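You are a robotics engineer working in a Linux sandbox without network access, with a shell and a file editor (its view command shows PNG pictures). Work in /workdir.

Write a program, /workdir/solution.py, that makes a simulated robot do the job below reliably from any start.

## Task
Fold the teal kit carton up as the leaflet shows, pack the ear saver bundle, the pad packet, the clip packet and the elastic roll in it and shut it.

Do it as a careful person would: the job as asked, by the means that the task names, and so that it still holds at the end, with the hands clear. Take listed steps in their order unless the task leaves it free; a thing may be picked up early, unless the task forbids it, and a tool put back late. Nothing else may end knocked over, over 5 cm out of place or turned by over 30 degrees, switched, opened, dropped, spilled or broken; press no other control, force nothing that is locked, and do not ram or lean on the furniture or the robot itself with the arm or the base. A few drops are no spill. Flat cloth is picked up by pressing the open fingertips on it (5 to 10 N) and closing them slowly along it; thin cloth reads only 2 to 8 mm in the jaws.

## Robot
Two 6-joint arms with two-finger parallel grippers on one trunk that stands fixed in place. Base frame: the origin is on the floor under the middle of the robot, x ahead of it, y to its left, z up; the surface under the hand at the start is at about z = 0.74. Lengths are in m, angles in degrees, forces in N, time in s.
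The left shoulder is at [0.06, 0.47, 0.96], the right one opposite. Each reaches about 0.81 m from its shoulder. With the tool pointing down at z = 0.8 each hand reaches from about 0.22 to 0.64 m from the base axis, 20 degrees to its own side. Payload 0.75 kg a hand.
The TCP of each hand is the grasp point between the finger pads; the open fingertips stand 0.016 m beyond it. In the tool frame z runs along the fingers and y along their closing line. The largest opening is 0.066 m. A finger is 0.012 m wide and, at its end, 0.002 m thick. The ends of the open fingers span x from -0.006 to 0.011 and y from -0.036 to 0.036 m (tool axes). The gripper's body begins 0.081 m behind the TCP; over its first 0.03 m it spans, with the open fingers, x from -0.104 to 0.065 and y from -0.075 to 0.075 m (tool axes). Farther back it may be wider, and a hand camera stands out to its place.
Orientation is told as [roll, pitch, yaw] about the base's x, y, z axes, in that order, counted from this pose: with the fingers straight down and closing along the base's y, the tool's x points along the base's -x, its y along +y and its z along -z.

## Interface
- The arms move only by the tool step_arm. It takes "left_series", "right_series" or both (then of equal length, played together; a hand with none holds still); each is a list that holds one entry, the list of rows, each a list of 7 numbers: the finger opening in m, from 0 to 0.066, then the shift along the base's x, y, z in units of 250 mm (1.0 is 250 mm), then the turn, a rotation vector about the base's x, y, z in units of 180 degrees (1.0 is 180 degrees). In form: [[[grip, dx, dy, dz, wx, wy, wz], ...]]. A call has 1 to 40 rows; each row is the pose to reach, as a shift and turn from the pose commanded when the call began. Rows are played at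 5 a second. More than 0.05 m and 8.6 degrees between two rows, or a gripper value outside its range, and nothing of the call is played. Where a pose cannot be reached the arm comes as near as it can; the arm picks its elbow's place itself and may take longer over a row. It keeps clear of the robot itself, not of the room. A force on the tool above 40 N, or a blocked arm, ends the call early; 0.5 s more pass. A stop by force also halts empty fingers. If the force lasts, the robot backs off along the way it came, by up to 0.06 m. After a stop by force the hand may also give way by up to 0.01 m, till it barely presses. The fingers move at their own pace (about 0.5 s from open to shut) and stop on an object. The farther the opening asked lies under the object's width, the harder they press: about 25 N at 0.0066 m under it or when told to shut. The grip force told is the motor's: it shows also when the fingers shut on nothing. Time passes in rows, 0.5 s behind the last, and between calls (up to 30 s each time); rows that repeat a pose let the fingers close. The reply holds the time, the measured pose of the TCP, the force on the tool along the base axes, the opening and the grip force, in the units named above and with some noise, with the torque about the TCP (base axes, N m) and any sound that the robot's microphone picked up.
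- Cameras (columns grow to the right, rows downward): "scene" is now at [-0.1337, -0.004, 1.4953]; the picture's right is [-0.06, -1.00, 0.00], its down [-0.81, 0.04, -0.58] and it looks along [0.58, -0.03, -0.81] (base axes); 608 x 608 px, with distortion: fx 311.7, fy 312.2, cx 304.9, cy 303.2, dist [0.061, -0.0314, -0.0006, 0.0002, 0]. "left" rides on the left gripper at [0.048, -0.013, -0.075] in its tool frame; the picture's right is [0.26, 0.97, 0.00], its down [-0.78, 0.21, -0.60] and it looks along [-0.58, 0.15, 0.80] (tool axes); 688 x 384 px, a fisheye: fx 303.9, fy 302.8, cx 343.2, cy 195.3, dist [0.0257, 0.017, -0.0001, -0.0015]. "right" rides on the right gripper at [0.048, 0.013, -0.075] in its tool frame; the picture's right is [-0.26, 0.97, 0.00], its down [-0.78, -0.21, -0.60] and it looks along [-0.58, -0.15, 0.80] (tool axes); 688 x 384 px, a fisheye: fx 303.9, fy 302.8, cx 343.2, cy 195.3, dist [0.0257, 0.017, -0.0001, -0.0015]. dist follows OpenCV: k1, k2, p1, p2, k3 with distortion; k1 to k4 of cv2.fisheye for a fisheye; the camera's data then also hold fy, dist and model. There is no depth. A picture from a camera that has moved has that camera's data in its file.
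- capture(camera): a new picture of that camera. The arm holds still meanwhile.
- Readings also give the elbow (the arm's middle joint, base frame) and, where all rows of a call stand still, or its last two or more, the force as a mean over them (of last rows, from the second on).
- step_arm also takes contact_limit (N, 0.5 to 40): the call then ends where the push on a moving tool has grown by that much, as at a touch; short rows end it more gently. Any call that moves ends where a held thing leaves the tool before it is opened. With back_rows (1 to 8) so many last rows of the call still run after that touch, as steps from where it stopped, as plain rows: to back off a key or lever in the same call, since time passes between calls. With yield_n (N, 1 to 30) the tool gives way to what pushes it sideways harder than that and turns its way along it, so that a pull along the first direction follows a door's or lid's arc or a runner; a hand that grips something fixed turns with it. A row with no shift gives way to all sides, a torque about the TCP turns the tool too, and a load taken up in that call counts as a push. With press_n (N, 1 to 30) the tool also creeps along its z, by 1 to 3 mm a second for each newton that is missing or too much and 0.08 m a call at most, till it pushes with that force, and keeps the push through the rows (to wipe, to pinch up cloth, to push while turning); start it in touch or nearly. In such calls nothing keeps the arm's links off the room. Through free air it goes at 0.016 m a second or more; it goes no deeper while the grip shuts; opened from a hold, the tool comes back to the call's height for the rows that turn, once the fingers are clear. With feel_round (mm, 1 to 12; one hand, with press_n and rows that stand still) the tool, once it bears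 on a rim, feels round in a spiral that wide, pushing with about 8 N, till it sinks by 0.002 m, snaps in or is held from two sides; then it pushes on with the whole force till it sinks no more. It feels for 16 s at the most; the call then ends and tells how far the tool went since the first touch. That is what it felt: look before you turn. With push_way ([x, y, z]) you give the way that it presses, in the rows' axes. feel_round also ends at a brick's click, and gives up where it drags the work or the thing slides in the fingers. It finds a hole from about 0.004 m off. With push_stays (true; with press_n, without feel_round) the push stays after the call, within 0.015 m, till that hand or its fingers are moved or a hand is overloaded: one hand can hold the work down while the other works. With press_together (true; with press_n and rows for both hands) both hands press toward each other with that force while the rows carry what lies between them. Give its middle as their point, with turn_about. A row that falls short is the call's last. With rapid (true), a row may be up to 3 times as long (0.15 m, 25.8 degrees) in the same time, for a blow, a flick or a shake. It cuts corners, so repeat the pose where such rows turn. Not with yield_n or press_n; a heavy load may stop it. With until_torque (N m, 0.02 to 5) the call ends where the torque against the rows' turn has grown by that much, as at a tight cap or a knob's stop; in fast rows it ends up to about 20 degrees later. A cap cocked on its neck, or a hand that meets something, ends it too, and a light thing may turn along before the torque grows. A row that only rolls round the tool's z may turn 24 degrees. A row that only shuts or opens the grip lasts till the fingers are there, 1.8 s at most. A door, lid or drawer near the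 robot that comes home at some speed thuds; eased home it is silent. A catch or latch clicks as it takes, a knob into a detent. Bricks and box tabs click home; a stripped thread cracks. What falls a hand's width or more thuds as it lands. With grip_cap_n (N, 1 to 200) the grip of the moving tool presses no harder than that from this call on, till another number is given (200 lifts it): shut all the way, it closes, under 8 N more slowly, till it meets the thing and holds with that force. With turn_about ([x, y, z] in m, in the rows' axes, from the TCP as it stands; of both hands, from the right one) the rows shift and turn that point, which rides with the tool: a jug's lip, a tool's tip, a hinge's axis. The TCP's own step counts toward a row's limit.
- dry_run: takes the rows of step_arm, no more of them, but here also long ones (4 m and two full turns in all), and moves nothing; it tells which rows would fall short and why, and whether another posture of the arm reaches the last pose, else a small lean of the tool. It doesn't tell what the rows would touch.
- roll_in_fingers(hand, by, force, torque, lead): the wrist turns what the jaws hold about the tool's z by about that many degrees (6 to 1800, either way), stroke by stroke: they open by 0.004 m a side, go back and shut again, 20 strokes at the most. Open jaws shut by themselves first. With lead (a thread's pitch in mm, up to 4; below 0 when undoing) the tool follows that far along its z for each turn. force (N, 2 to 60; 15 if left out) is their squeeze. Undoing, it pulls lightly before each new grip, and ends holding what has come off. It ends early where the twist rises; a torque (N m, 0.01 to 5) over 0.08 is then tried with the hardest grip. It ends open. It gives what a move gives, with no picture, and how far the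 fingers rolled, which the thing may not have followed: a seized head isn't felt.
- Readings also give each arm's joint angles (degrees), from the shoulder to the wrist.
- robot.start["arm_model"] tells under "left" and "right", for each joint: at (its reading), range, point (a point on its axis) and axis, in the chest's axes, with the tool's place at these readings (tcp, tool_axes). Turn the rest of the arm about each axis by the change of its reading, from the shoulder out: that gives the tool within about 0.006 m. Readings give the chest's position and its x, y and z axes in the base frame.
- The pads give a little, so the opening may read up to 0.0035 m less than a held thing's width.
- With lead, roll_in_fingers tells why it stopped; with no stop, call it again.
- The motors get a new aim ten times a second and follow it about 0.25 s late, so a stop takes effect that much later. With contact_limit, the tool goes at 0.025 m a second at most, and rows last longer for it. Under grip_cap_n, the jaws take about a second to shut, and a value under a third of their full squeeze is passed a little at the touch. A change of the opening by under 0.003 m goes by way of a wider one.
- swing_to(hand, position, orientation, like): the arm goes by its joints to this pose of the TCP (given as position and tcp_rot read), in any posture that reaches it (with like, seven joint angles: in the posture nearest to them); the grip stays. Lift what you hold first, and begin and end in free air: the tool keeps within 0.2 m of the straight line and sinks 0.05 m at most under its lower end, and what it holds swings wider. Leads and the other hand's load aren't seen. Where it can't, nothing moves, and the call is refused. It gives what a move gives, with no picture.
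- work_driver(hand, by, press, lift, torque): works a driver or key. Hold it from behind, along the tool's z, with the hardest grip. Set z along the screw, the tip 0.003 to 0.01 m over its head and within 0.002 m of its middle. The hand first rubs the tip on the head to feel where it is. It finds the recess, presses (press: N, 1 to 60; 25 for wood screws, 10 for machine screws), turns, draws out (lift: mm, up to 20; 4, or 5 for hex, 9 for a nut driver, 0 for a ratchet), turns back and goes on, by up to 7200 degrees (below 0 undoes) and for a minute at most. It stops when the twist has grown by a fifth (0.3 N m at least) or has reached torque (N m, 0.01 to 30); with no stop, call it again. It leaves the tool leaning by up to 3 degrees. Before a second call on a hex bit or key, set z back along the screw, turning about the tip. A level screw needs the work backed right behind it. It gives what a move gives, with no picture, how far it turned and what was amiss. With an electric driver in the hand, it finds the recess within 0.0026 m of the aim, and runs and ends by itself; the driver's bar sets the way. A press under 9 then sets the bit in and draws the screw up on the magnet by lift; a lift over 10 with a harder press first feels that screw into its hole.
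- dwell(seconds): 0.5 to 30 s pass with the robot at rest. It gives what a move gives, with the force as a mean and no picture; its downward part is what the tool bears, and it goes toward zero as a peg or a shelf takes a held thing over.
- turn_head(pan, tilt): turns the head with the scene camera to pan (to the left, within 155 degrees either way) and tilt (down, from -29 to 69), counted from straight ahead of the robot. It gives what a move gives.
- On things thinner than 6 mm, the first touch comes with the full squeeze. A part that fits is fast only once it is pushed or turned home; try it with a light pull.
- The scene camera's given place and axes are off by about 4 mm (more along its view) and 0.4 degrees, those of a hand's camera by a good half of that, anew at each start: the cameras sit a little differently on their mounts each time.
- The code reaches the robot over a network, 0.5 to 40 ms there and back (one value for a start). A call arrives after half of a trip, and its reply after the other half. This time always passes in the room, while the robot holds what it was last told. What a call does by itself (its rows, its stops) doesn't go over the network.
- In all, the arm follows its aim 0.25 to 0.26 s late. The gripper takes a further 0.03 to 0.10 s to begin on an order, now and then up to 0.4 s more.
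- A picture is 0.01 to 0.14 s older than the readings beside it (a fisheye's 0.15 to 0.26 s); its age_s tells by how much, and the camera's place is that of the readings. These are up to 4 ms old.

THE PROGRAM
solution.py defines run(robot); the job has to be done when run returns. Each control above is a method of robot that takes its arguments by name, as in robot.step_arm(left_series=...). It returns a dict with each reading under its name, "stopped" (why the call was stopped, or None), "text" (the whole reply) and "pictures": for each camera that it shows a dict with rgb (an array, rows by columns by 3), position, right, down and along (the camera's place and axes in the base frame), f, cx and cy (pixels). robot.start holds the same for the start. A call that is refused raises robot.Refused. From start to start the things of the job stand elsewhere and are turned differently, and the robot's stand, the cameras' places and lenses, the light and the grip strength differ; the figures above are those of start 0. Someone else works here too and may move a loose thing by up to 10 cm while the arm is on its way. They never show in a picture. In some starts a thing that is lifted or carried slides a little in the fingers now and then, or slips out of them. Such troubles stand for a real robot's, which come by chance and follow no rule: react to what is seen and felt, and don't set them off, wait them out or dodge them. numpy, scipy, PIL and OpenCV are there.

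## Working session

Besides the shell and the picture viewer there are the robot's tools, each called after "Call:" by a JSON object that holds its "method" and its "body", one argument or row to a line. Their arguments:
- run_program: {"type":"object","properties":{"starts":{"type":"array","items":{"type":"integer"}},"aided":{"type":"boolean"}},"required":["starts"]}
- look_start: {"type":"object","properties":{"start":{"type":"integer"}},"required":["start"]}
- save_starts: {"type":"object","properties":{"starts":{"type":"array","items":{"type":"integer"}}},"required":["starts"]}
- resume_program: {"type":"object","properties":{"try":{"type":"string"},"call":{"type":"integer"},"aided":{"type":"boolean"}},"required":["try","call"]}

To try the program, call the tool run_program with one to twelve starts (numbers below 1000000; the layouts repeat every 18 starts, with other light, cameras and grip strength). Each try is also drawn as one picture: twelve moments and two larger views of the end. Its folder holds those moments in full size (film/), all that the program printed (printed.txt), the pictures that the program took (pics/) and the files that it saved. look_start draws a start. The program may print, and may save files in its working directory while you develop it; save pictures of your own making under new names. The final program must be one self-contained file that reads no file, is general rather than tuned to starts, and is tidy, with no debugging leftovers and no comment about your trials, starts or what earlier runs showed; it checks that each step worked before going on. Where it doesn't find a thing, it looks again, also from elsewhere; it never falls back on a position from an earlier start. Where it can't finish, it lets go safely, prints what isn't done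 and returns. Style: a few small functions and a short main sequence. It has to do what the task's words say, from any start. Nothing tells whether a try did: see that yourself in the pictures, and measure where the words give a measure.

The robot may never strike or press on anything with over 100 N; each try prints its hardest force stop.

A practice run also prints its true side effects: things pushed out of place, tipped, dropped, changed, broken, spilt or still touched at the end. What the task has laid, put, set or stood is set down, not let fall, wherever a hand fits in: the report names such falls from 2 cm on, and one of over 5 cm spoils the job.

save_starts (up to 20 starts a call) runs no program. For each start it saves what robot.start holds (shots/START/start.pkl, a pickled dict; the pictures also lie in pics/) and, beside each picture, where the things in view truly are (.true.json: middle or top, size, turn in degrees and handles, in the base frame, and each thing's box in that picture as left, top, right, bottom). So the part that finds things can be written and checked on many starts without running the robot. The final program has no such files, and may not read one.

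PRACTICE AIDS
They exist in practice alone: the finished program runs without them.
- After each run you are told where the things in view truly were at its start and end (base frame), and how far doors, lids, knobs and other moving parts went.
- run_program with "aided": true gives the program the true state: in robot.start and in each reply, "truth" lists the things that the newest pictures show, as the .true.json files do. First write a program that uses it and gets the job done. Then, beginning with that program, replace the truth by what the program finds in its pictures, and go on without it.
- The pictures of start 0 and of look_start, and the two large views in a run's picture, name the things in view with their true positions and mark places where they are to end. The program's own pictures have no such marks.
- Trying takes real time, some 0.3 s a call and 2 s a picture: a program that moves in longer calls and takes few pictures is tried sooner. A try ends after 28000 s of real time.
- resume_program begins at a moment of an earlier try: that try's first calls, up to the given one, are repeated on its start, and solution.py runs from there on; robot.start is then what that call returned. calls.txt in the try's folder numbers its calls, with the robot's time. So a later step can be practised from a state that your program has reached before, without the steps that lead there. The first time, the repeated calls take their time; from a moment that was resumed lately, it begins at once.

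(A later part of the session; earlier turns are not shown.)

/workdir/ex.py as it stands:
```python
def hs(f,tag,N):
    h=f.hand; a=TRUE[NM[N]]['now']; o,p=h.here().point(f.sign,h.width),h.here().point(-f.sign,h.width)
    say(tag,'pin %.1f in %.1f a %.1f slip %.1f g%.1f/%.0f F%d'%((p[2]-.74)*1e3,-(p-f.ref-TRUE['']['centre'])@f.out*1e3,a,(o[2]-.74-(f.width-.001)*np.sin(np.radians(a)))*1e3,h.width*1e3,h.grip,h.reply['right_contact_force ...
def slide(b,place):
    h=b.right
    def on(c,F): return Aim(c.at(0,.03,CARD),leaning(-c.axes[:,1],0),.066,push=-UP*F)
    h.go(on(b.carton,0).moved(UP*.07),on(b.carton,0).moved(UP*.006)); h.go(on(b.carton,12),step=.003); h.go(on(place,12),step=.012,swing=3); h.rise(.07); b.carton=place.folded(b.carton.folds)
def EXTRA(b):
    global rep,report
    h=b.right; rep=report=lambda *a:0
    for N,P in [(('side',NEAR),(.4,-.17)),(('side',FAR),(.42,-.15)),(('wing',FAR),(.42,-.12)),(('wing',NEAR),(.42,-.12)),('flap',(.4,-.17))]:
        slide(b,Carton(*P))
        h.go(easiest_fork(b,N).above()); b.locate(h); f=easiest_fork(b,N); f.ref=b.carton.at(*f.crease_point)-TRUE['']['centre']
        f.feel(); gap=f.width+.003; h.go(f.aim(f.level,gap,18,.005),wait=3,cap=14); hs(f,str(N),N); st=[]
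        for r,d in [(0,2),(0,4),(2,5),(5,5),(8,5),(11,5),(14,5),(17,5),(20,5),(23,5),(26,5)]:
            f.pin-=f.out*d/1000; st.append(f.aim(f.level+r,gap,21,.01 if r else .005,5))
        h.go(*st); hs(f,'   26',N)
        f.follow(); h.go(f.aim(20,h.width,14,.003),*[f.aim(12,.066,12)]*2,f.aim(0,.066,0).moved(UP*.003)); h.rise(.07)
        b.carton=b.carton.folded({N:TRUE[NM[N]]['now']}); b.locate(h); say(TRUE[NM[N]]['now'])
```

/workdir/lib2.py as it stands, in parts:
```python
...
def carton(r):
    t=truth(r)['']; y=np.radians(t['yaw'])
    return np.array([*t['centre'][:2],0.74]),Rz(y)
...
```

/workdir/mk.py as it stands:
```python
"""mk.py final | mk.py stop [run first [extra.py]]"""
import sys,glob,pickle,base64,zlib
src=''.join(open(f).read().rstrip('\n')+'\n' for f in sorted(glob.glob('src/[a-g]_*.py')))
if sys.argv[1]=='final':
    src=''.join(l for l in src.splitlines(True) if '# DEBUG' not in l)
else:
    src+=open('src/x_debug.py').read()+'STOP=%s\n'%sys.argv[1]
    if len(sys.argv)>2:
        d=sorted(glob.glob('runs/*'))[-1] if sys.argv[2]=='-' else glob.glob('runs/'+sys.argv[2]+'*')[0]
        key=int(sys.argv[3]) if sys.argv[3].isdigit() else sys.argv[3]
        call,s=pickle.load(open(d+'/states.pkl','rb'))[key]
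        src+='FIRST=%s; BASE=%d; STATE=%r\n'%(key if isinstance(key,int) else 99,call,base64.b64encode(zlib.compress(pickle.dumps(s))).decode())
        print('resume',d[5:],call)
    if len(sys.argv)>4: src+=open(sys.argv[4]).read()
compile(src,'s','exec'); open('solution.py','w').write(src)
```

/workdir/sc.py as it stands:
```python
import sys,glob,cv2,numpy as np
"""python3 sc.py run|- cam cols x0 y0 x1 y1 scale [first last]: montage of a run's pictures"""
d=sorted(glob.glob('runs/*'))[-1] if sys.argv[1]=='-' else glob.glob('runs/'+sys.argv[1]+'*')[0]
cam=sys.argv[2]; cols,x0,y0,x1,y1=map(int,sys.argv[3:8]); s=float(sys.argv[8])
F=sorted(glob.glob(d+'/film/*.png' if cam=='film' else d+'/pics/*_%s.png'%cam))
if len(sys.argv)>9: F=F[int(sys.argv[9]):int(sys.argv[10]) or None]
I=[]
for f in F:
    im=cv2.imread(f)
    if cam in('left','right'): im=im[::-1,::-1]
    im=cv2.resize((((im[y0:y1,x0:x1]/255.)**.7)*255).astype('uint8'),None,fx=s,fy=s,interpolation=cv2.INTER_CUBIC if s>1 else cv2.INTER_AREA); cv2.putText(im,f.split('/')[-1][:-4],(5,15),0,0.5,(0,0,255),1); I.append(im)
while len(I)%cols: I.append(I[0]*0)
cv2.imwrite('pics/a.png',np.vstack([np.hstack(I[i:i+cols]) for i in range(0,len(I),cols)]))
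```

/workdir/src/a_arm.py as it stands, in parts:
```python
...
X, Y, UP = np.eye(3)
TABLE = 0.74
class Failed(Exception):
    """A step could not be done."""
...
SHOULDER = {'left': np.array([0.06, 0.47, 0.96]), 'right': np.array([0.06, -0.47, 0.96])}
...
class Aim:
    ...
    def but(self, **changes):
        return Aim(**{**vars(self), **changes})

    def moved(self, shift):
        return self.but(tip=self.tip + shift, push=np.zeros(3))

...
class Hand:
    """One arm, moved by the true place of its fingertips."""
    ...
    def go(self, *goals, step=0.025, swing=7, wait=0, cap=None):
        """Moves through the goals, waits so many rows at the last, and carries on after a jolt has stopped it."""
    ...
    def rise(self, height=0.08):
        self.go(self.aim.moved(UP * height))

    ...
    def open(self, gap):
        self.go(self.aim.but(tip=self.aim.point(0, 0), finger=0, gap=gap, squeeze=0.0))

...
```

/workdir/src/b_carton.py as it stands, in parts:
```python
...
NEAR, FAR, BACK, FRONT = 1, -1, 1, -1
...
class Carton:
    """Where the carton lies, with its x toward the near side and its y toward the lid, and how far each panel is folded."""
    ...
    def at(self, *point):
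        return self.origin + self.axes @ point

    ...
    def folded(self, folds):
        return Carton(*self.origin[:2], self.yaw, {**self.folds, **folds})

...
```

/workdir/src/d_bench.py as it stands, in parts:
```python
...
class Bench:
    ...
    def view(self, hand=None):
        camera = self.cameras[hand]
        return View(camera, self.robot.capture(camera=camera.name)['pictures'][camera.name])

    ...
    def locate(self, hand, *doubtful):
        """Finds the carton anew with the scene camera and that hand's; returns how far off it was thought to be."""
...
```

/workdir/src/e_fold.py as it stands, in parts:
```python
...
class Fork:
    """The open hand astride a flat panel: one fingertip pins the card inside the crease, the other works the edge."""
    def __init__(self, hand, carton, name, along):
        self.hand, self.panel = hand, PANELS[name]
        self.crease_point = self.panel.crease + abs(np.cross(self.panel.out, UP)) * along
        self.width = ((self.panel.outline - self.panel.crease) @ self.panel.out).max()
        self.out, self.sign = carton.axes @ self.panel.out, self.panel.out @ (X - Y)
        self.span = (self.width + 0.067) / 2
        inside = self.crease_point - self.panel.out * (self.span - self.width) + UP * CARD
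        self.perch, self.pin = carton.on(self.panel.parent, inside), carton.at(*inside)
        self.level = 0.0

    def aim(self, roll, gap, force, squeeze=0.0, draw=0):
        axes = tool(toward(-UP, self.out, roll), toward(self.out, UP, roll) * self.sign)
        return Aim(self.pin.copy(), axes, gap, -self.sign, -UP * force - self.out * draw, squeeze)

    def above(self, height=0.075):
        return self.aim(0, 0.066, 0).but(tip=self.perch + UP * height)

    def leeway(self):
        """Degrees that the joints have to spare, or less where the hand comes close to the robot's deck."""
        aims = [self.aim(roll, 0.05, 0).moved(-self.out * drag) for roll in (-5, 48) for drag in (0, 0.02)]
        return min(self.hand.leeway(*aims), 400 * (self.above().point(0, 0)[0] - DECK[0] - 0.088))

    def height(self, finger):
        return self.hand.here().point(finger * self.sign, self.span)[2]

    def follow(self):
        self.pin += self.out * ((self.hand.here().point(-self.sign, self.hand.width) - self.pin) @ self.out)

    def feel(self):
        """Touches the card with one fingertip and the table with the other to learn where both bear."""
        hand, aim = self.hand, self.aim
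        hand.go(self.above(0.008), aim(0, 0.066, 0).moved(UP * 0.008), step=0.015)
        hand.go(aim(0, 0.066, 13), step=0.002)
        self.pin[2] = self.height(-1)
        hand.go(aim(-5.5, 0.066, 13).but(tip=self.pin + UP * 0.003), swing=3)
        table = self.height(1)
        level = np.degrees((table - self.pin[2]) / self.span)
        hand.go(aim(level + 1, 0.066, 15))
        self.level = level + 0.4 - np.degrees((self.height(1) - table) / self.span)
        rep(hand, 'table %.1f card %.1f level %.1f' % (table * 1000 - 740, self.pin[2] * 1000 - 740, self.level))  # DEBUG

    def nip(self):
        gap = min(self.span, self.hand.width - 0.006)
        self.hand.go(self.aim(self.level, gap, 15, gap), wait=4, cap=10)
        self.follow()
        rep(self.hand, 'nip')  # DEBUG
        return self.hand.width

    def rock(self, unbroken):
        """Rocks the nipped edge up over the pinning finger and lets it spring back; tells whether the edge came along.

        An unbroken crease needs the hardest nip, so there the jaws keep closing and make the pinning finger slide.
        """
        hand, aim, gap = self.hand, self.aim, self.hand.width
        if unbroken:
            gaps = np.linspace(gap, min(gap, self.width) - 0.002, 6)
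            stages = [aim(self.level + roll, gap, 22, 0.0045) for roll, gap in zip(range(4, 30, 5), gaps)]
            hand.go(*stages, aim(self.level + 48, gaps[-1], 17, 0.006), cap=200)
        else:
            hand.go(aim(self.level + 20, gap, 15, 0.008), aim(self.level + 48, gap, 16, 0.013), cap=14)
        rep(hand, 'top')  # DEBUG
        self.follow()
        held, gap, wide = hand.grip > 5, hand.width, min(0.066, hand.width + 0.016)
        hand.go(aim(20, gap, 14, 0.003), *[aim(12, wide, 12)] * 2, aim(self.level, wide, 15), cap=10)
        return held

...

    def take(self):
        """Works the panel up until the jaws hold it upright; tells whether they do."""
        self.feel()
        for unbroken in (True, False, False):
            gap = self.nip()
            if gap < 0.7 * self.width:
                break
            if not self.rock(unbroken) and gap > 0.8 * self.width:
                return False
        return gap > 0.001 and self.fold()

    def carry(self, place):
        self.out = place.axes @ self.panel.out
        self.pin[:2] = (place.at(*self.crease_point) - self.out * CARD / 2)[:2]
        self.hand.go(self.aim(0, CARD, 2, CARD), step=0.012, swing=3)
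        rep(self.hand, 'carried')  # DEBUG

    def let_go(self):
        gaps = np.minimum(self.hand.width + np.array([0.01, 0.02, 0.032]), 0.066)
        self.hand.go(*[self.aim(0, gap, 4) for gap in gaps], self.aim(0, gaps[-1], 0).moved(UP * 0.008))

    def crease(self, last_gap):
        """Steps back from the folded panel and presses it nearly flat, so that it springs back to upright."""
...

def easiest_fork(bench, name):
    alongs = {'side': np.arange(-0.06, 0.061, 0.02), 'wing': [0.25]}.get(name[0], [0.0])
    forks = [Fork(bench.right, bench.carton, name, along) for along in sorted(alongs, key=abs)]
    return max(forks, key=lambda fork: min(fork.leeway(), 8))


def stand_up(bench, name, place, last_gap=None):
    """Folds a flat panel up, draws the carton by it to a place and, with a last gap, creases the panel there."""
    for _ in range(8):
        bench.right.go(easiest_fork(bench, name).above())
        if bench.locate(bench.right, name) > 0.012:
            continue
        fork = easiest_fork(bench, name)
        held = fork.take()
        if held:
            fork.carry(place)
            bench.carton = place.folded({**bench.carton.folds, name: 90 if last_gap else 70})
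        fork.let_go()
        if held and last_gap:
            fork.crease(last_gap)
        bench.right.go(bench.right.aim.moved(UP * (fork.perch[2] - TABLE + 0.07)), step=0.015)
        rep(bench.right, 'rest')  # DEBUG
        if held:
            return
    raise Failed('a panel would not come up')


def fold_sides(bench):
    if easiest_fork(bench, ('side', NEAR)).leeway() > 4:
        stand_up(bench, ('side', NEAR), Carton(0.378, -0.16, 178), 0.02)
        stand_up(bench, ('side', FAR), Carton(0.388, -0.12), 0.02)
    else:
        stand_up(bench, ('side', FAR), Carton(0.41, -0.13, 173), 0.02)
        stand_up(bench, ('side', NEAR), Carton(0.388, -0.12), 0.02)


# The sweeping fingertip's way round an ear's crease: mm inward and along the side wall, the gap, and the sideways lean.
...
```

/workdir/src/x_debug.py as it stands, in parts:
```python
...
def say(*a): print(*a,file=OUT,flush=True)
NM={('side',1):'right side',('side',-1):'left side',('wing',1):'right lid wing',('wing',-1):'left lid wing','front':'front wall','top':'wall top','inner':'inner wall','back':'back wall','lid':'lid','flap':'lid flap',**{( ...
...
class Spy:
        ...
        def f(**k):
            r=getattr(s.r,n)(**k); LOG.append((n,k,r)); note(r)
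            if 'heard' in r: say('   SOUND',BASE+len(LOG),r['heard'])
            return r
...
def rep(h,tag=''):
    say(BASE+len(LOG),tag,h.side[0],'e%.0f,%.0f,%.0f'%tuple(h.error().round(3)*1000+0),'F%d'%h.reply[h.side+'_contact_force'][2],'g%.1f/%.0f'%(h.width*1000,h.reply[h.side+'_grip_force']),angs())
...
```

Call:
{"method": "resume_program", "body": {
  "try": "054_start108",
  "call": 59,
  "aided": true
}}

```text
start 108: the program ran to its end; ended at 237 s after 90 calls; force stops 1, the hardest at 40 N; side effects: none; picture: runs/067_start108/film.png
truly, at the start (base frame, m): teal kit carton middle [0.444, -0.228, 0.741], turned 170.0 degrees; ear saver bundle middle [0.297, 0.033, 0.75], turned 141.0 degrees; teal kit carton inside top [0.444, -0.23, 0.743], turned 170.0 degrees; pad packet middle [0.518, 0.07, 0.751], turned 31.0 degrees; clip packet middle [0.508, 0.167, 0.751], turned -26.0 degrees; elastic roll middle [0.254, 0.193, 0.75], turned -111.0 degrees; wide pad middle [0.245, 0.28, 0.749], turned -85.0 degrees; shield visor middle [0.499, 0.39, 0.82], turned -93.0 degrees; chin guard middle [0.391, 0.39, 0.747], turned -88.0 degrees; wide pad middle [0.245, 0.35, 0.749], turned -88.0 degrees; teal kit carton inner wall middle [0.478, -0.044, 0.741], turned to 0.0 degrees (shut 90.0, open 0.0); teal kit carton right side middle [0.323, -0.206, 0.741], turned to 0.0 degrees (shut 90.0, open 0.0); teal kit carton right front ear middle [0.346, -0.081, 0.741], turned to -0.0 degrees (shut 90.0, open 0.0); teal kit carton wall top middle [0.472, -0.073, 0.741], turned to -0.0 degrees (shut 90.0, open 0.0); temple pad middle [0.3, 0.415, 0.749], turned -86.0 degrees; teal kit carton front wall middle [0.467, -0.102,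 0.741], turned to -0.0 degrees (shut 90.0, open 0.0)
truly, at the end (base frame, m): teal kit carton middle [0.418, -0.094, 0.742], turned 180.0 degrees; ear saver bundle middle [0.31, 0.185, 0.75], turned 91.0 degrees; teal kit carton inside top [0.418, -0.096, 0.743], turned 180.0 degrees; pad packet middle [0.443, 0.189, 0.751], turned -90.0 degrees; clip packet middle [0.508, 0.167, 0.751], turned -26.0 degrees; elastic roll middle [0.254, 0.193, 0.75], turned -111.0 degrees; teal kit carton lid flap middle [0.417, -0.464, 0.745], turned to 8.2 degrees (shut 90.0, open 0.0); teal kit carton lid middle [0.417, -0.346, 0.741], turned to 0.0 degrees (shut 90.0, open 0.0); teal kit carton right lid wing middle [0.304, -0.349, 0.745], turned to 10.3 degrees (shut 90.0, open 0.0); teal kit carton left lid wing middle [0.53, -0.35, 0.744], turned to 8.1 degrees (shut 90.0, open 0.0); temple pad middle [0.3, 0.415, 0.749], turned -86.0 degrees; wide pad middle [0.245, 0.42, 0.749], turned -94.0 degrees; temple pad middle [0.3, 0.48, 0.749], turned -93.0 degrees; wide pad middle [0.245, 0.35, 0.749], turned -88.0 degrees; chin guard middle [0.391, 0.39, 0.747], turned -88.0 degrees; wide pad middle [0.245, 0.49, 0.749], turned -87.0 degrees
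truly, parts that move: teal kit carton inner wall turns from 90 (shut) to 0 (open) degrees: 0 at the start, 0 to 0 on the way, 0 at the end; teal kit carton right side turns from 90 (shut) to 0 (open) degrees: 0 at the start, 0 to 0.3 on the way, 0.3 at the end; teal kit carton right front ear turns from 90 (shut) to 0 (open) degrees: -0 at the start, -0 to 0.4 on the way, 0.3 at the end; teal kit carton wall top turns from 90 (shut) to 0 (open) degrees: -0 at the start, -0 to -0 on the way, 0 at the end; teal kit carton front wall turns from 90 (shut) to 0 (open) degrees: -0 at the start, -0 to 0.5 on the way, 0.1 at the end; teal kit carton right lid wing turns from 90 (shut) to 0 (open) degrees: 0 at the start, 0 to 31.3 on the way, 10.3 at the end; teal kit carton right back ear turns from 90 (shut) to 0 (open) degrees: 0 at the start, 0 to 0.4 on the way, 0.3 at the end; teal kit carton back wall turns from 90 (shut) to 0 (open) degrees: -0 at the start, -0.1 to 0.1 on the way, -0 at the end
```

```bash
cd /workdir && cat $(ls -d runs/*|tail -1)/out.txt
```

```text
('side', 1) pin 3.1 in 5.1 a -0.0 slip 0.9 g59.5/12 F16
STOP 14 stopped in row 3 (right hand): the force on the tool passed its limit at 40 N (t
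   26 pin 3.0 in -3.1 a 0.3 slip 20.9 g45.0/0 F14
0.2
('side', -1) pin 2.2 in 7.1 a 0.0 slip -0.2 g59.5/12 F12
   26 pin 2.8 in 2.7 a 0.2 slip 20.1 g45.2/0 F18
0.3
('wing', -1) pin 2.1 in 14.2 a 0.1 slip -0.4 g55.9/11 F12
   26 pin 3.0 in 12.8 a 8.1 slip 11.1 g36.9/0 F17
8.1
('wing', 1) pin 2.4 in 8.1 a 0.5 slip -0.6 g54.6/13 F19
   26 pin 2.9 in 8.3 a 31.3 slip -0.2 g52.5/12 F19
10.3
flap pin 2.1 in 9.9 a 0.6 slip -0.3 g52.0/12 F12
   26 pin 2.9 in 0.7 a 8.9 slip 10.3 g35.4/0 F11
8.2
```

```bash
cd /workdir && python3 - <<'E'
s=open('ex.py').read()
s=s.replace("for N,P in [(('side',NEAR),(.4,-.17)),(('side',FAR),(.42,-.15)),(('wing',FAR),(.42,-.12)),(('wing',NEAR),(.42,-.12)),('flap',(.4,-.17))]:","S=('side',FAR),(.41,-.15)\n    for N,P,F,top in [(*S,21,0),(*S,21,5),(*S,21,11),(*S,30,11),(*S,30,26),(('wing',FAR),(.42,-.12),30,26),(('side',NEAR),(.4,-.17),18,26)]:")
s=s.replace("            f.pin-=f.out*d/1000; st.append(f.aim(f.level+r,gap,21,","            if r<=top: f.pin-=f.out*d/1000; st.append(f.aim(f.level+r,gap,F,").replace("gap,18,.005","gap,F-4,.005").replace("hs(f,'   26',N)","hs(f,'   %d %d'%(F,top),N)")
open('ex.py','w').write(s)
E
python3 mk.py 0 054 3 ex.py
```

```text
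resume 054_start108 59
```

Call:
{"method": "resume_program", "body": {
  "try": "054_start108",
  "call": 59,
  "aided": true
}}

```text
start 108: the program ran to its end; ended at 277 s after 121 calls; force stops 0; side effects: none; picture: runs/068_start108/film.png
truly, at the start (base frame, m): teal kit carton middle [0.444, -0.228, 0.741], turned 170.0 degrees; ear saver bundle middle [0.297, 0.033, 0.75], turned 141.0 degrees; teal kit carton inside top [0.444, -0.23, 0.743], turned 170.0 degrees; pad packet middle [0.518, 0.07, 0.751], turned 31.0 degrees; clip packet middle [0.508, 0.167, 0.751], turned -26.0 degrees; elastic roll middle [0.254, 0.193, 0.75], turned -111.0 degrees; wide pad middle [0.245, 0.28, 0.749], turned -85.0 degrees; shield visor middle [0.499, 0.39, 0.82], turned -93.0 degrees; chin guard middle [0.391, 0.39, 0.747], turned -88.0 degrees; wide pad middle [0.245, 0.35, 0.749], turned -88.0 degrees; teal kit carton inner wall middle [0.478, -0.044, 0.741], turned to 0.0 degrees (shut 90.0, open 0.0); teal kit carton right side middle [0.323, -0.206, 0.741], turned to 0.0 degrees (shut 90.0, open 0.0); teal kit carton right front ear middle [0.346, -0.081, 0.741], turned to -0.0 degrees (shut 90.0, open 0.0); teal kit carton wall top middle [0.472, -0.073, 0.741], turned to -0.0 degrees (shut 90.0, open 0.0); temple pad middle [0.3, 0.415, 0.749], turned -86.0 degrees; teal kit carton front wall middle [0.467, -0.102, 0.741], turned to -0.0 degrees (shut 90.0, open 0.0)
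truly, at the end (base frame, m): teal kit carton middle [0.442, -0.156, 0.742], turned 171.0 degrees; ear saver bundle middle [0.31, 0.185, 0.75], turned 91.0 degrees; teal kit carton inside top [0.442, -0.158, 0.743], turned 171.0 degrees; pad packet middle [0.443, 0.189, 0.751], turned -90.0 degrees; clip packet middle [0.508, 0.167, 0.751], turned -26.0 degrees; elastic roll middle [0.254, 0.193, 0.75], turned -111.0 degrees; teal kit carton right side middle [0.32, -0.138, 0.742], turned to 1.1 degrees (shut 90.0, open 0.0); teal kit carton right front ear middle [0.34, -0.012, 0.742], turned to 0.3 degrees (shut 90.0, open 0.0); teal kit carton front wall middle [0.461, -0.029, 0.742], turned to 0.1 degrees (shut 90.0, open 0.0); teal kit carton wall top middle [0.466, 0.0, 0.742], turned to -0.1 degrees (shut 90.0, open 0.0); teal kit carton right back ear middle [0.301, -0.264, 0.742], turned to 0.4 degrees (shut 90.0, open 0.0); teal kit carton inner wall middle [0.47, 0.029, 0.742], turned to 0.0 degrees (shut 90.0, open 0.0); temple pad middle [0.3, 0.415, 0.749], turned -86.0 degrees; wide pad middle [0.245, 0.42, 0.749], turned -94.0 degrees; temple pad middle [0.3, 0.48, 0.749], turned -93.0 degrees; wide pad middle [0.245, 0.35, 0.749], turned -88.0 degrees
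truly, parts that move: teal kit carton inner wall turns from 90 (shut) to 0 (open) degrees: 0 at the start, 0 to 0 on the way, 0 at the end; teal kit carton right side turns from 90 (shut) to 0 (open) degrees: 0 at the start, 0 to 1.1 on the way, 1.1 at the end; teal kit carton right front ear turns from 90 (shut) to 0 (open) degrees: -0 at the start, -0 to 0.3 on the way, 0.3 at the end; teal kit carton wall top turns from 90 (shut) to 0 (open) degrees: -0 at the start, -0.2 to -0 on the way, -0.1 at the end; teal kit carton front wall turns from 90 (shut) to 0 (open) degrees: -0 at the start, -0 to 1 on the way, 0.1 at the end; teal kit carton right lid wing turns from 90 (shut) to 0 (open) degrees: 0 at the start, 0 to 0.7 on the way, 0.7 at the end; teal kit carton right back ear turns from 90 (shut) to 0 (open) degrees: 0 at the start, 0 to 0.4 on the way, 0.4 at the end; teal kit carton back wall turns from 90 (shut) to 0 (open) degrees: -0 at the start, -0.1 to 0.1 on the way, -0 at the end
```

```bash
cd /workdir && cat $(ls -d runs/*|tail -1)/out.txt
```

```text
('side', -1) pin 2.2 in 3.1 a 0.4 slip -0.4 g54.6/8 F11
   21 0 pin 2.3 in 1.7 a 0.0 slip -0.3 g53.3/3 F16
2.4
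('side', -1) pin 2.4 in 1.6 a 2.7 slip -2.4 g53.3/8 F13
   21 5 pin 2.3 in -1.9 a 7.5 slip -2.7 g49.9/13 F16
2.7
('side', -1) pin 2.5 in 6.1 a 2.4 slip -2.2 g57.7/11 F12
   21 11 pin 2.8 in -0.2 a 13.4 slip -2.5 g50.2/9 F18
3.1
('side', -1) pin 2.0 in 8.0 a 2.5 slip -2.7 g59.3/12 F17
   30 11 pin 2.3 in 1.4 a 14.0 slip -3.1 g52.5/12 F26
4.5
('side', -1) pin 2.3 in 7.3 a 4.1 slip -4.0 g59.0/13 F20
   30 26 pin 3.0 in 0.4 a 29.5 slip -3.3 g49.9/13 F25
10.0
('wing', -1) pin 1.9 in 13.1 a 0.1 slip -0.3 g55.9/12 F17
   30 26 pin 2.4 in 16.6 a 32.2 slip -0.2 g51.2/12 F22
11.3
('side', 1) pin 3.6 in 5.1 a 0.0 slip 1.4 g59.0/12 F12
   18 26 pin 4.1 in 4.1 a 1.1 slip 21.4 g45.8/0 F10
1.1
```

```bash
cd /workdir && python3 - <<'E'
s=open('ex.py').read()
s=s[:s.index('    S=(')]+'''    for N,P,al in [(('side',NEAR),(.41,-.17),-.12),(('side',FAR),(.4,-.15),.12)]:
        slide(b,Carton(*P))
        h.go(Fork(h,b.carton,N,al).above()); b.locate(h); f=Fork(h,b.carton,N,al); f.ref=b.carton.at(*f.crease_point)-TRUE['']['centre']
        f.feel(); hs(f,'felt',N); gap=f.nip(); hs(f,'nip',N)
        h.go(f.aim(f.level+1,.052,15,.008),wait=3,cap=200); hs(f,'slide',N); b.view(h)
        f.follow(); f.pin[2]-=.002
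        h.go(f.aim(f.level+2.8,.047,15,.007),wait=3); hs(f,'seat',N); b.view(h)
        for r in (12,26,48):
            h.go(f.aim(r,.047,8,.007),swing=4); hs(f,'   %d'%r,N)
        f.follow(); h.go(f.aim(20,h.width,8,.003),*[f.aim(12,.056,0)]*2,f.aim(0,.056,0).moved(UP*.006)); h.rise(.07)
        b.carton=b.carton.folded({N:TRUE[NM[N]]['now']}); b.locate(h); say(TRUE[NM[N]]['now'])
'''
open('ex.py','w').write(s)
E
python3 mk.py 0 054 3 ex.py
```

```text
resume 054_start108 59
```

Call:
{"method": "resume_program", "body": {
  "try": "054_start108",
  "call": 59,
  "aided": true
}}

```text
start 108: the program ran to its end; ended at 158 s after 49 calls; force stops 7, the hardest at 40 N; side effects: kit box front is still touched; kit box right front ear is still touched; picture: runs/069_start108/film.png
truly, at the start (base frame, m): teal kit carton middle [0.444, -0.228, 0.741], turned 170.0 degrees; ear saver bundle middle [0.297, 0.033, 0.75], turned 141.0 degrees; teal kit carton inside top [0.444, -0.23, 0.743], turned 170.0 degrees; pad packet middle [0.518, 0.07, 0.751], turned 31.0 degrees; clip packet middle [0.508, 0.167, 0.751], turned -26.0 degrees; elastic roll middle [0.254, 0.193, 0.75], turned -111.0 degrees; wide pad middle [0.245, 0.28, 0.749], turned -85.0 degrees; shield visor middle [0.499, 0.39, 0.82], turned -93.0 degrees; chin guard middle [0.391, 0.39, 0.747], turned -88.0 degrees; wide pad middle [0.245, 0.35, 0.749], turned -88.0 degrees; teal kit carton inner wall middle [0.478, -0.044, 0.741], turned to 0.0 degrees (shut 90.0, open 0.0); teal kit carton right side middle [0.323, -0.206, 0.741], turned to 0.0 degrees (shut 90.0, open 0.0); teal kit carton right front ear middle [0.346, -0.081, 0.741], turned to -0.0 degrees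 (shut 90.0, open 0.0); teal kit carton wall top middle [0.472, -0.073, 0.741], turned to -0.0 degrees (shut 90.0, open 0.0); temple pad middle [0.3, 0.415, 0.749], turned -86.0 degrees; teal kit carton front wall middle [0.467, -0.102, 0.741], turned to -0.0 degrees (shut 90.0, open 0.0)
truly, at the end (base frame, m): teal kit carton middle [0.769, -0.572, 0.886], turned 164.0 degrees; ear saver bundle middle [0.31, 0.185, 0.75], turned 91.0 degrees; pad packet middle [0.443, 0.189, 0.751], turned -90.0 degrees; clip packet middle [0.508, 0.167, 0.751], turned -26.0 degrees; elastic roll middle [0.254, 0.193, 0.75], turned -111.0 degrees; teal kit carton right front ear middle [0.672, -0.428, 0.855], turned to 3.1 degrees (shut 90.0, open 0.0); teal kit carton front wall middle [0.767, -0.45, 0.926], turned to -1.8 degrees (shut 90.0, open 0.0); teal kit carton wall top middle [0.768, -0.421, 0.935], turned to 1.3 degrees (shut 90.0, open 0.0); teal kit carton right side middle [0.674, -0.548, 0.813], turned to 20.4 degrees (shut 90.0, open 0.0); teal kit carton inner wall middle [0.767, -0.394, 0.945], turned to 1.3 degrees (shut 90.0, open 0.0); temple pad middle [0.3, 0.415, 0.749], turned -86.0 degrees; leaflet middle [0.757, -0.238, 0.873], turned -82.0 degrees; wide pad middle [0.245, 0.42, 0.749], turned -94.0 degrees; temple pad middle [0.3, 0.48, 0.749], turned -93.0 degrees; wide pad middle [0.245, 0.35, 0.749], turned -88.0 degrees; chin guard middle [0.391, 0.39, 0.747], turned -88.0 degrees
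truly, parts that move: teal kit carton inner wall turns from 90 (shut) to 0 (open) degrees: 0 at the start, 0 to 2.3 on the way, 1.3 at the end; teal kit carton right side turns from 90 (shut) to 0 (open) degrees: 0 at the start, 0 to 47 on the way, 20.4 at the end; teal kit carton right front ear turns from 90 (shut) to 0 (open) degrees: -0 at the start, -7.1 to 3.1 on the way, 3.1 at the end; teal kit carton wall top turns from 90 (shut) to 0 (open) degrees: -0 at the start, -0 to 2.3 on the way, 1.3 at the end; teal kit carton front wall turns from 90 (shut) to 0 (open) degrees: -0 at the start, -4.7 to 0.6 on the way, -1.8 at the end; teal kit carton right lid wing turns from 90 (shut) to 0 (open) degrees: 0 at the start, 0 to 0 on the way, 0 at the end; teal kit carton right back ear turns from 90 (shut) to 0 (open) degrees: 0 at the start, 0 to 0.2 on the way, 0.2 at the end; teal kit carton back wall turns from 90 (shut) to 0 (open) degrees: -0 at the start, -0 to -0 on the way, -0 at the end
```

```bash
cd /workdir && cat $(ls -d runs/*|tail -1)/out.txt
```

```text
felt pin 3.4 in 5.0 a 0.2 slip 2.1 g65.8/0 F11
nip pin 3.5 in 2.1 a 0.6 slip 0.9 g54.3/8 F10
slide pin 1.9 in -5.8 a 0.3 slip 0.9 g46.5/16 F10
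seat pin 0.7 in -6.0 a 0.3 slip 0.7 g46.3/32 F10
   12 pin 1.2 in -4.8 a 11.6 slip 0.1 g46.3/32 F5
   26 pin 2.1 in -4.8 a 25.4 slip -0.4 g46.0/31 F7
   48 pin 3.3 in -4.4 a 47.0 slip -0.9 g46.0/31 F6
16.5
STOP 30 stopped in row 16 (right hand): the force on the tool passed its limit at 40 N (
STOP 17 stopped in row 2 (right hand): the force on the tool passed its limit at 40 N (t
STOP 19 stopped in row 3 (right hand): the force on the tool passed its limit at 40 N (t
STOP 21 stopped in row 4 (right hand): the force on the tool passed its limit at 40 N (t
STOP 20 stopped in row 4 (right hand): the force on the tool passed its limit at 40 N (t
FAILED the right arm is blocked
```

```bash
cd /workdir && python3 sc.py - right 3 170 60 520 330 1.5 -3 0
```

```text
(no output)
```

View /workdir/pics/a.png

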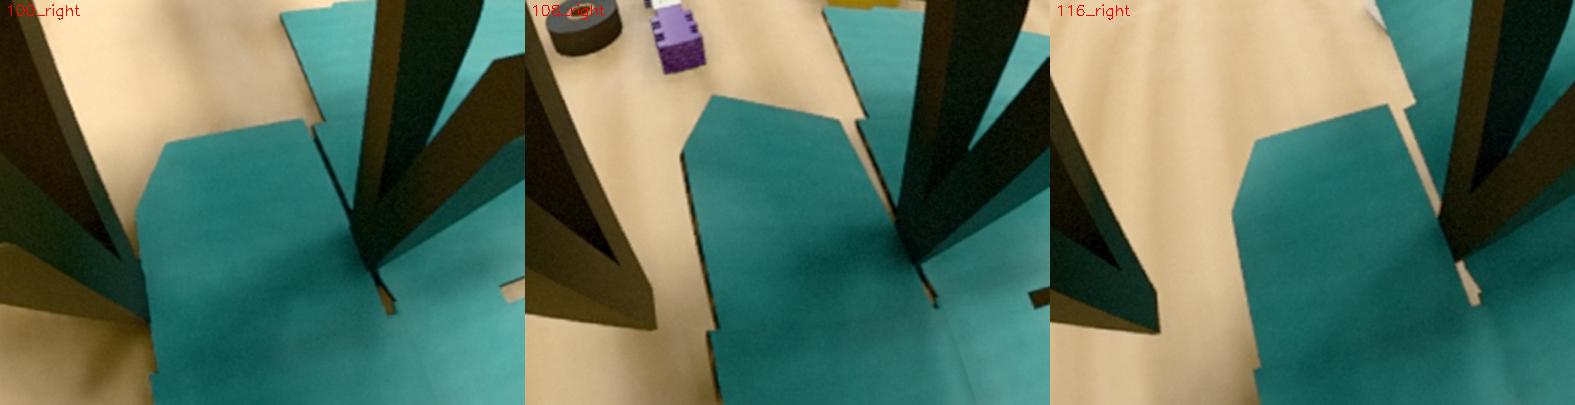

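```bash
cd /workdir && python3 - <<'E'
p='src/e_fold.py'; s=open(p).read()
a=s.index('    def rock(self'); b=s.index("        rep(hand, 'top')")
s=s[:a]+'''    def rock_by_ear(self):
        """Lets the pinning finger slide into the slit beside the ear and rocks the side wall by both edges of that ear."""
        hand, aim = self.hand, self.aim
        self.feel()
        self.nip()
        hand.go(aim(self.level + 1, 0.052, 15, 0.012), wait=3, cap=200)
        rep(hand, 'slit %.1f' % (self.height(-1) * 1000 - 740))  # DEBUG
        self.follow()
        hand.go(*[aim(roll, 0.047, 0, 0.007).moved(UP * 0.003) for roll in (0, 50)], swing=5)
        rep(hand, 'top')  # DEBUG
        hand.go(aim(20, 0.047, 0, 0.007), *[aim(18, 0.055, 0)] * 3, aim(35, 0.055, 0), *[aim(35, 0.016, 0)] * 3)
        prise = aim(-18, 0.016, 12).but(tip=self.pin + self.out * 0.016, finger=self.sign)
        hand.go(prise)
        rep(hand, 'prised')  # DEBUG
        hand.go(prise.moved(UP * 0.02), self.above(), step=0.015)
        rep(hand, 'free')  # DEBUG

    def rock(self, unbroken):
        """Rocks the nipped edge up over the pinning finger and lets it spring back; tells whether the edge came along.

        An unbroken crease needs a harder nip, to which dragging the card adds the table's friction.
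        """
        hand, aim, gap = self.hand, self.aim, self.hand.width
        stages, force = [], 30 if self.out @ (self.pin - SHOULDER[hand.side]) < 0 else 21
        for roll in (0, 0, 2, 5, 8, 11, 14, 17, 20, 23) if unbroken else ():
            self.pin -= self.out * 0.004
            stages.append(aim(self.level + roll, gap, force, 0.013, 5))
        hand.go(*stages, aim(self.level + 48, gap, 17, 0.013), cap=14)
'''+s[b:]
s=s.replace('''    def take(self):
        """Works the panel up until the jaws hold it upright; tells whether they do."""
        self.feel()
        for unbroken in (True, False, False):
''','''    def take(self):
        """Works the panel up until the jaws hold it upright; tells whether they do."""
        self.feel()
        for unbroken in (self.flat, False, False):
''').replace("        self.level = 0.0\n","        self.level, self.flat = 0.0, carton.folds[name] < 9\n")
s=s.replace('''        self.pin[2] = self.height(-1)
''','''        self.pin[2] = self.height(-1)
        if not self.flat:
            return
''')
a=s.index('def easiest_fork('); b=s.index('def fold_sides(')
s=s[:a]+'''def easiest_fork(bench, name):
    """The fork that the arm reaches best, which for a side wall that still lies flat is at one of its ears."""
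    on_side = (-0.12, 0.12) if bench.carton.folds[name] < 9 else np.arange(-0.06, 0.061, 0.02)
    alongs = {'side': on_side, 'wing': [0.25]}.get(name[0], [0.0])
    forks = [Fork(bench.right, bench.carton, name, along) for along in sorted(alongs, key=abs)]
    return max(forks, key=lambda fork: min(fork.leeway(), 10))


def stand_up(bench, name, place, last_gap=None):
    """Folds a flat panel up, draws the carton by it to a place and, with a last gap, creases the panel there."""
    for _ in range(10):
        above = easiest_fork(bench, name).above()
        bench.right.go(above)
        bench.locate(bench.right, name)
        fork = easiest_fork(bench, name)
        if np.linalg.norm(fork.above().tip - above.tip) > 0.025:
            continue
        if fork.flat and name[0] == 'side':
            fork.rock_by_ear()
            bench.carton = bench.carton.folded({name: 17})
            continue
        held = fork.take()
        if held:
            fork.carry(place)
            bench.carton = place.folded({**bench.carton.folds, name: 90 if last_gap else 70})
        fork.let_go()
        if held and last_gap:
            fork.crease(last_gap)
        bench.right.go(bench.right.aim.moved(UP * (fork.perch[2] - TABLE + 0.07)), step=0.015)
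        rep(bench.right, 'rest')  # DEBUG
        if held:
            return
    raise Failed('a panel would not come up')


'''+s[b:]
open(p,'w').write(s)
E
cat > t.py <<'E'
import glob,numpy as np
src=''.join(open(f).read() for f in sorted(glob.glob('src/[a-g]_*.py')))
exec(''.join(l for l in src.splitlines(True) if '# DEBUG' not in l))
L=[(.444,-.228,170),(.325,-.341,161),(.467,-.305,160),(.389,-.296,169),(.319,-.191,176),(.374,-.347,174),(.304,-.138,181),(.392,-.112,157),(.487,-.317,185),(.416,-.192,147),(.315,-.141,184),(.391,-.295,188),(.493,-.318,175),(.419,-.347,159),(.41,-.268,211),(.357,-.235,206),(.319,-.16,172),(.311,-.159,170),(.378,-.16,178),(.41,-.13,173),(.425,-.15,176)]
class B: pass
b=B(); b.right=Hand.__new__(Hand); b.right.side='right'
for i,l in enumerate(L):
    o=[]
    for s in (NEAR,FAR):
      for a in (0,17):
        b.carton=Carton(*l,{('side',s):a}); f=easiest_fork(b,('side',s)); o.append('%.0f@%.2f x%.3f'%(f.leeway(),f.crease_point[1],f.pin[0])+(' p%.0f'%b.right.leeway(f.aim(-18,.016,0).moved(f.out*.02)) if a==0 else ' |'))
    print(i,*o)
E
python3 t.py
```

```text
0 5@0.12 x0.335 p-3 13@0.00 x0.356 | 15@0.12 x0.511 p10 11@0.02 x0.529 |
1 -11@-0.12 x0.279 p17 -19@-0.06 x0.260 | 23@-0.12 x0.449 p18 11@-0.06 x0.429 |
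2 2@0.12 x0.342 p-6 15@0.00 x0.383 | 13@0.12 x0.510 p13 12@0.00 x0.551 |
3 7@-0.12 x0.324 p19 2@-0.06 x0.312 | 11@-0.12 x0.500 p-2 15@0.00 x0.477 |
4 -28@-0.12 x0.238 p27 -30@-0.06 x0.234 | 9@-0.12 x0.417 p-3 20@0.00 x0.408 |
5 -4@-0.12 x0.297 p10 -7@-0.06 x0.291 | 19@-0.12 x0.476 p9 11@-0.04 x0.467 |
6 -37@0.12 x0.216 p-7 -37@0.06 x0.215 | 5@0.12 x0.396 p23 20@0.00 x0.394 |
7 -17@-0.12 x0.356 p3 5@-0.02 x0.317 | 23@0.12 x0.428 p22 12@0.00 x0.475 |
8 9@0.12 x0.408 p-12 10@0.00 x0.398 | -8@0.12 x0.587 p-17 2@0.02 x0.578 |
9 -6@-0.12 x0.406 p11 15@0.00 x0.341 | 15@0.12 x0.426 p27 19@0.00 x0.491 |
10 -30@0.12 x0.234 p-8 -31@0.06 x0.230 | 7@0.12 x0.413 p20 18@0.00 x0.404 |
11 -7@0.12 x0.319 p-17 -2@0.02 x0.305 | 12@-0.12 x0.463 p-1 12@0.00 x0.480 |
12 7@0.12 x0.393 p-10 10@0.00 x0.404 | 5@0.12 x0.572 p-17 6@0.04 x0.579 |
13 12@-0.12 x0.378 p20 11@-0.02 x0.342 | 9@-0.12 x0.546 p-5 17@0.00 x0.503 |
14 8@0.12 x0.395 p-9 6@0.06 x0.364 | 7@0.12 x0.549 p-8 7@0.06 x0.518 |
15 -3@0.12 x0.329 p-13 -3@0.06 x0.303 | 12@-0.12 x0.385 p-1 11@0.00 x0.438 |
16 -24@-0.12 x0.247 p25 -28@-0.06 x0.239 | 4@-0.12 x0.424 p-17 23@0.00 x0.408 |
17 -26@-0.12 x0.244 p24 -30@-0.06 x0.233 | 6@-0.12 x0.420 p-8 24@0.00 x0.399 |
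18 -6@-0.12 x0.293 p26 -7@-0.06 x0.290 | 13@0.12 x0.463 p14 12@0.00 x0.468 |
19 -1@0.12 x0.306 p7 5@0.00 x0.321 | 19@0.12 x0.484 p9 10@0.04 x0.494 |
20 8@0.12 x0.327 p4 10@0.02 x0.334 | 15@0.12 x0.506 p5 10@0.06 x0.510 |
```

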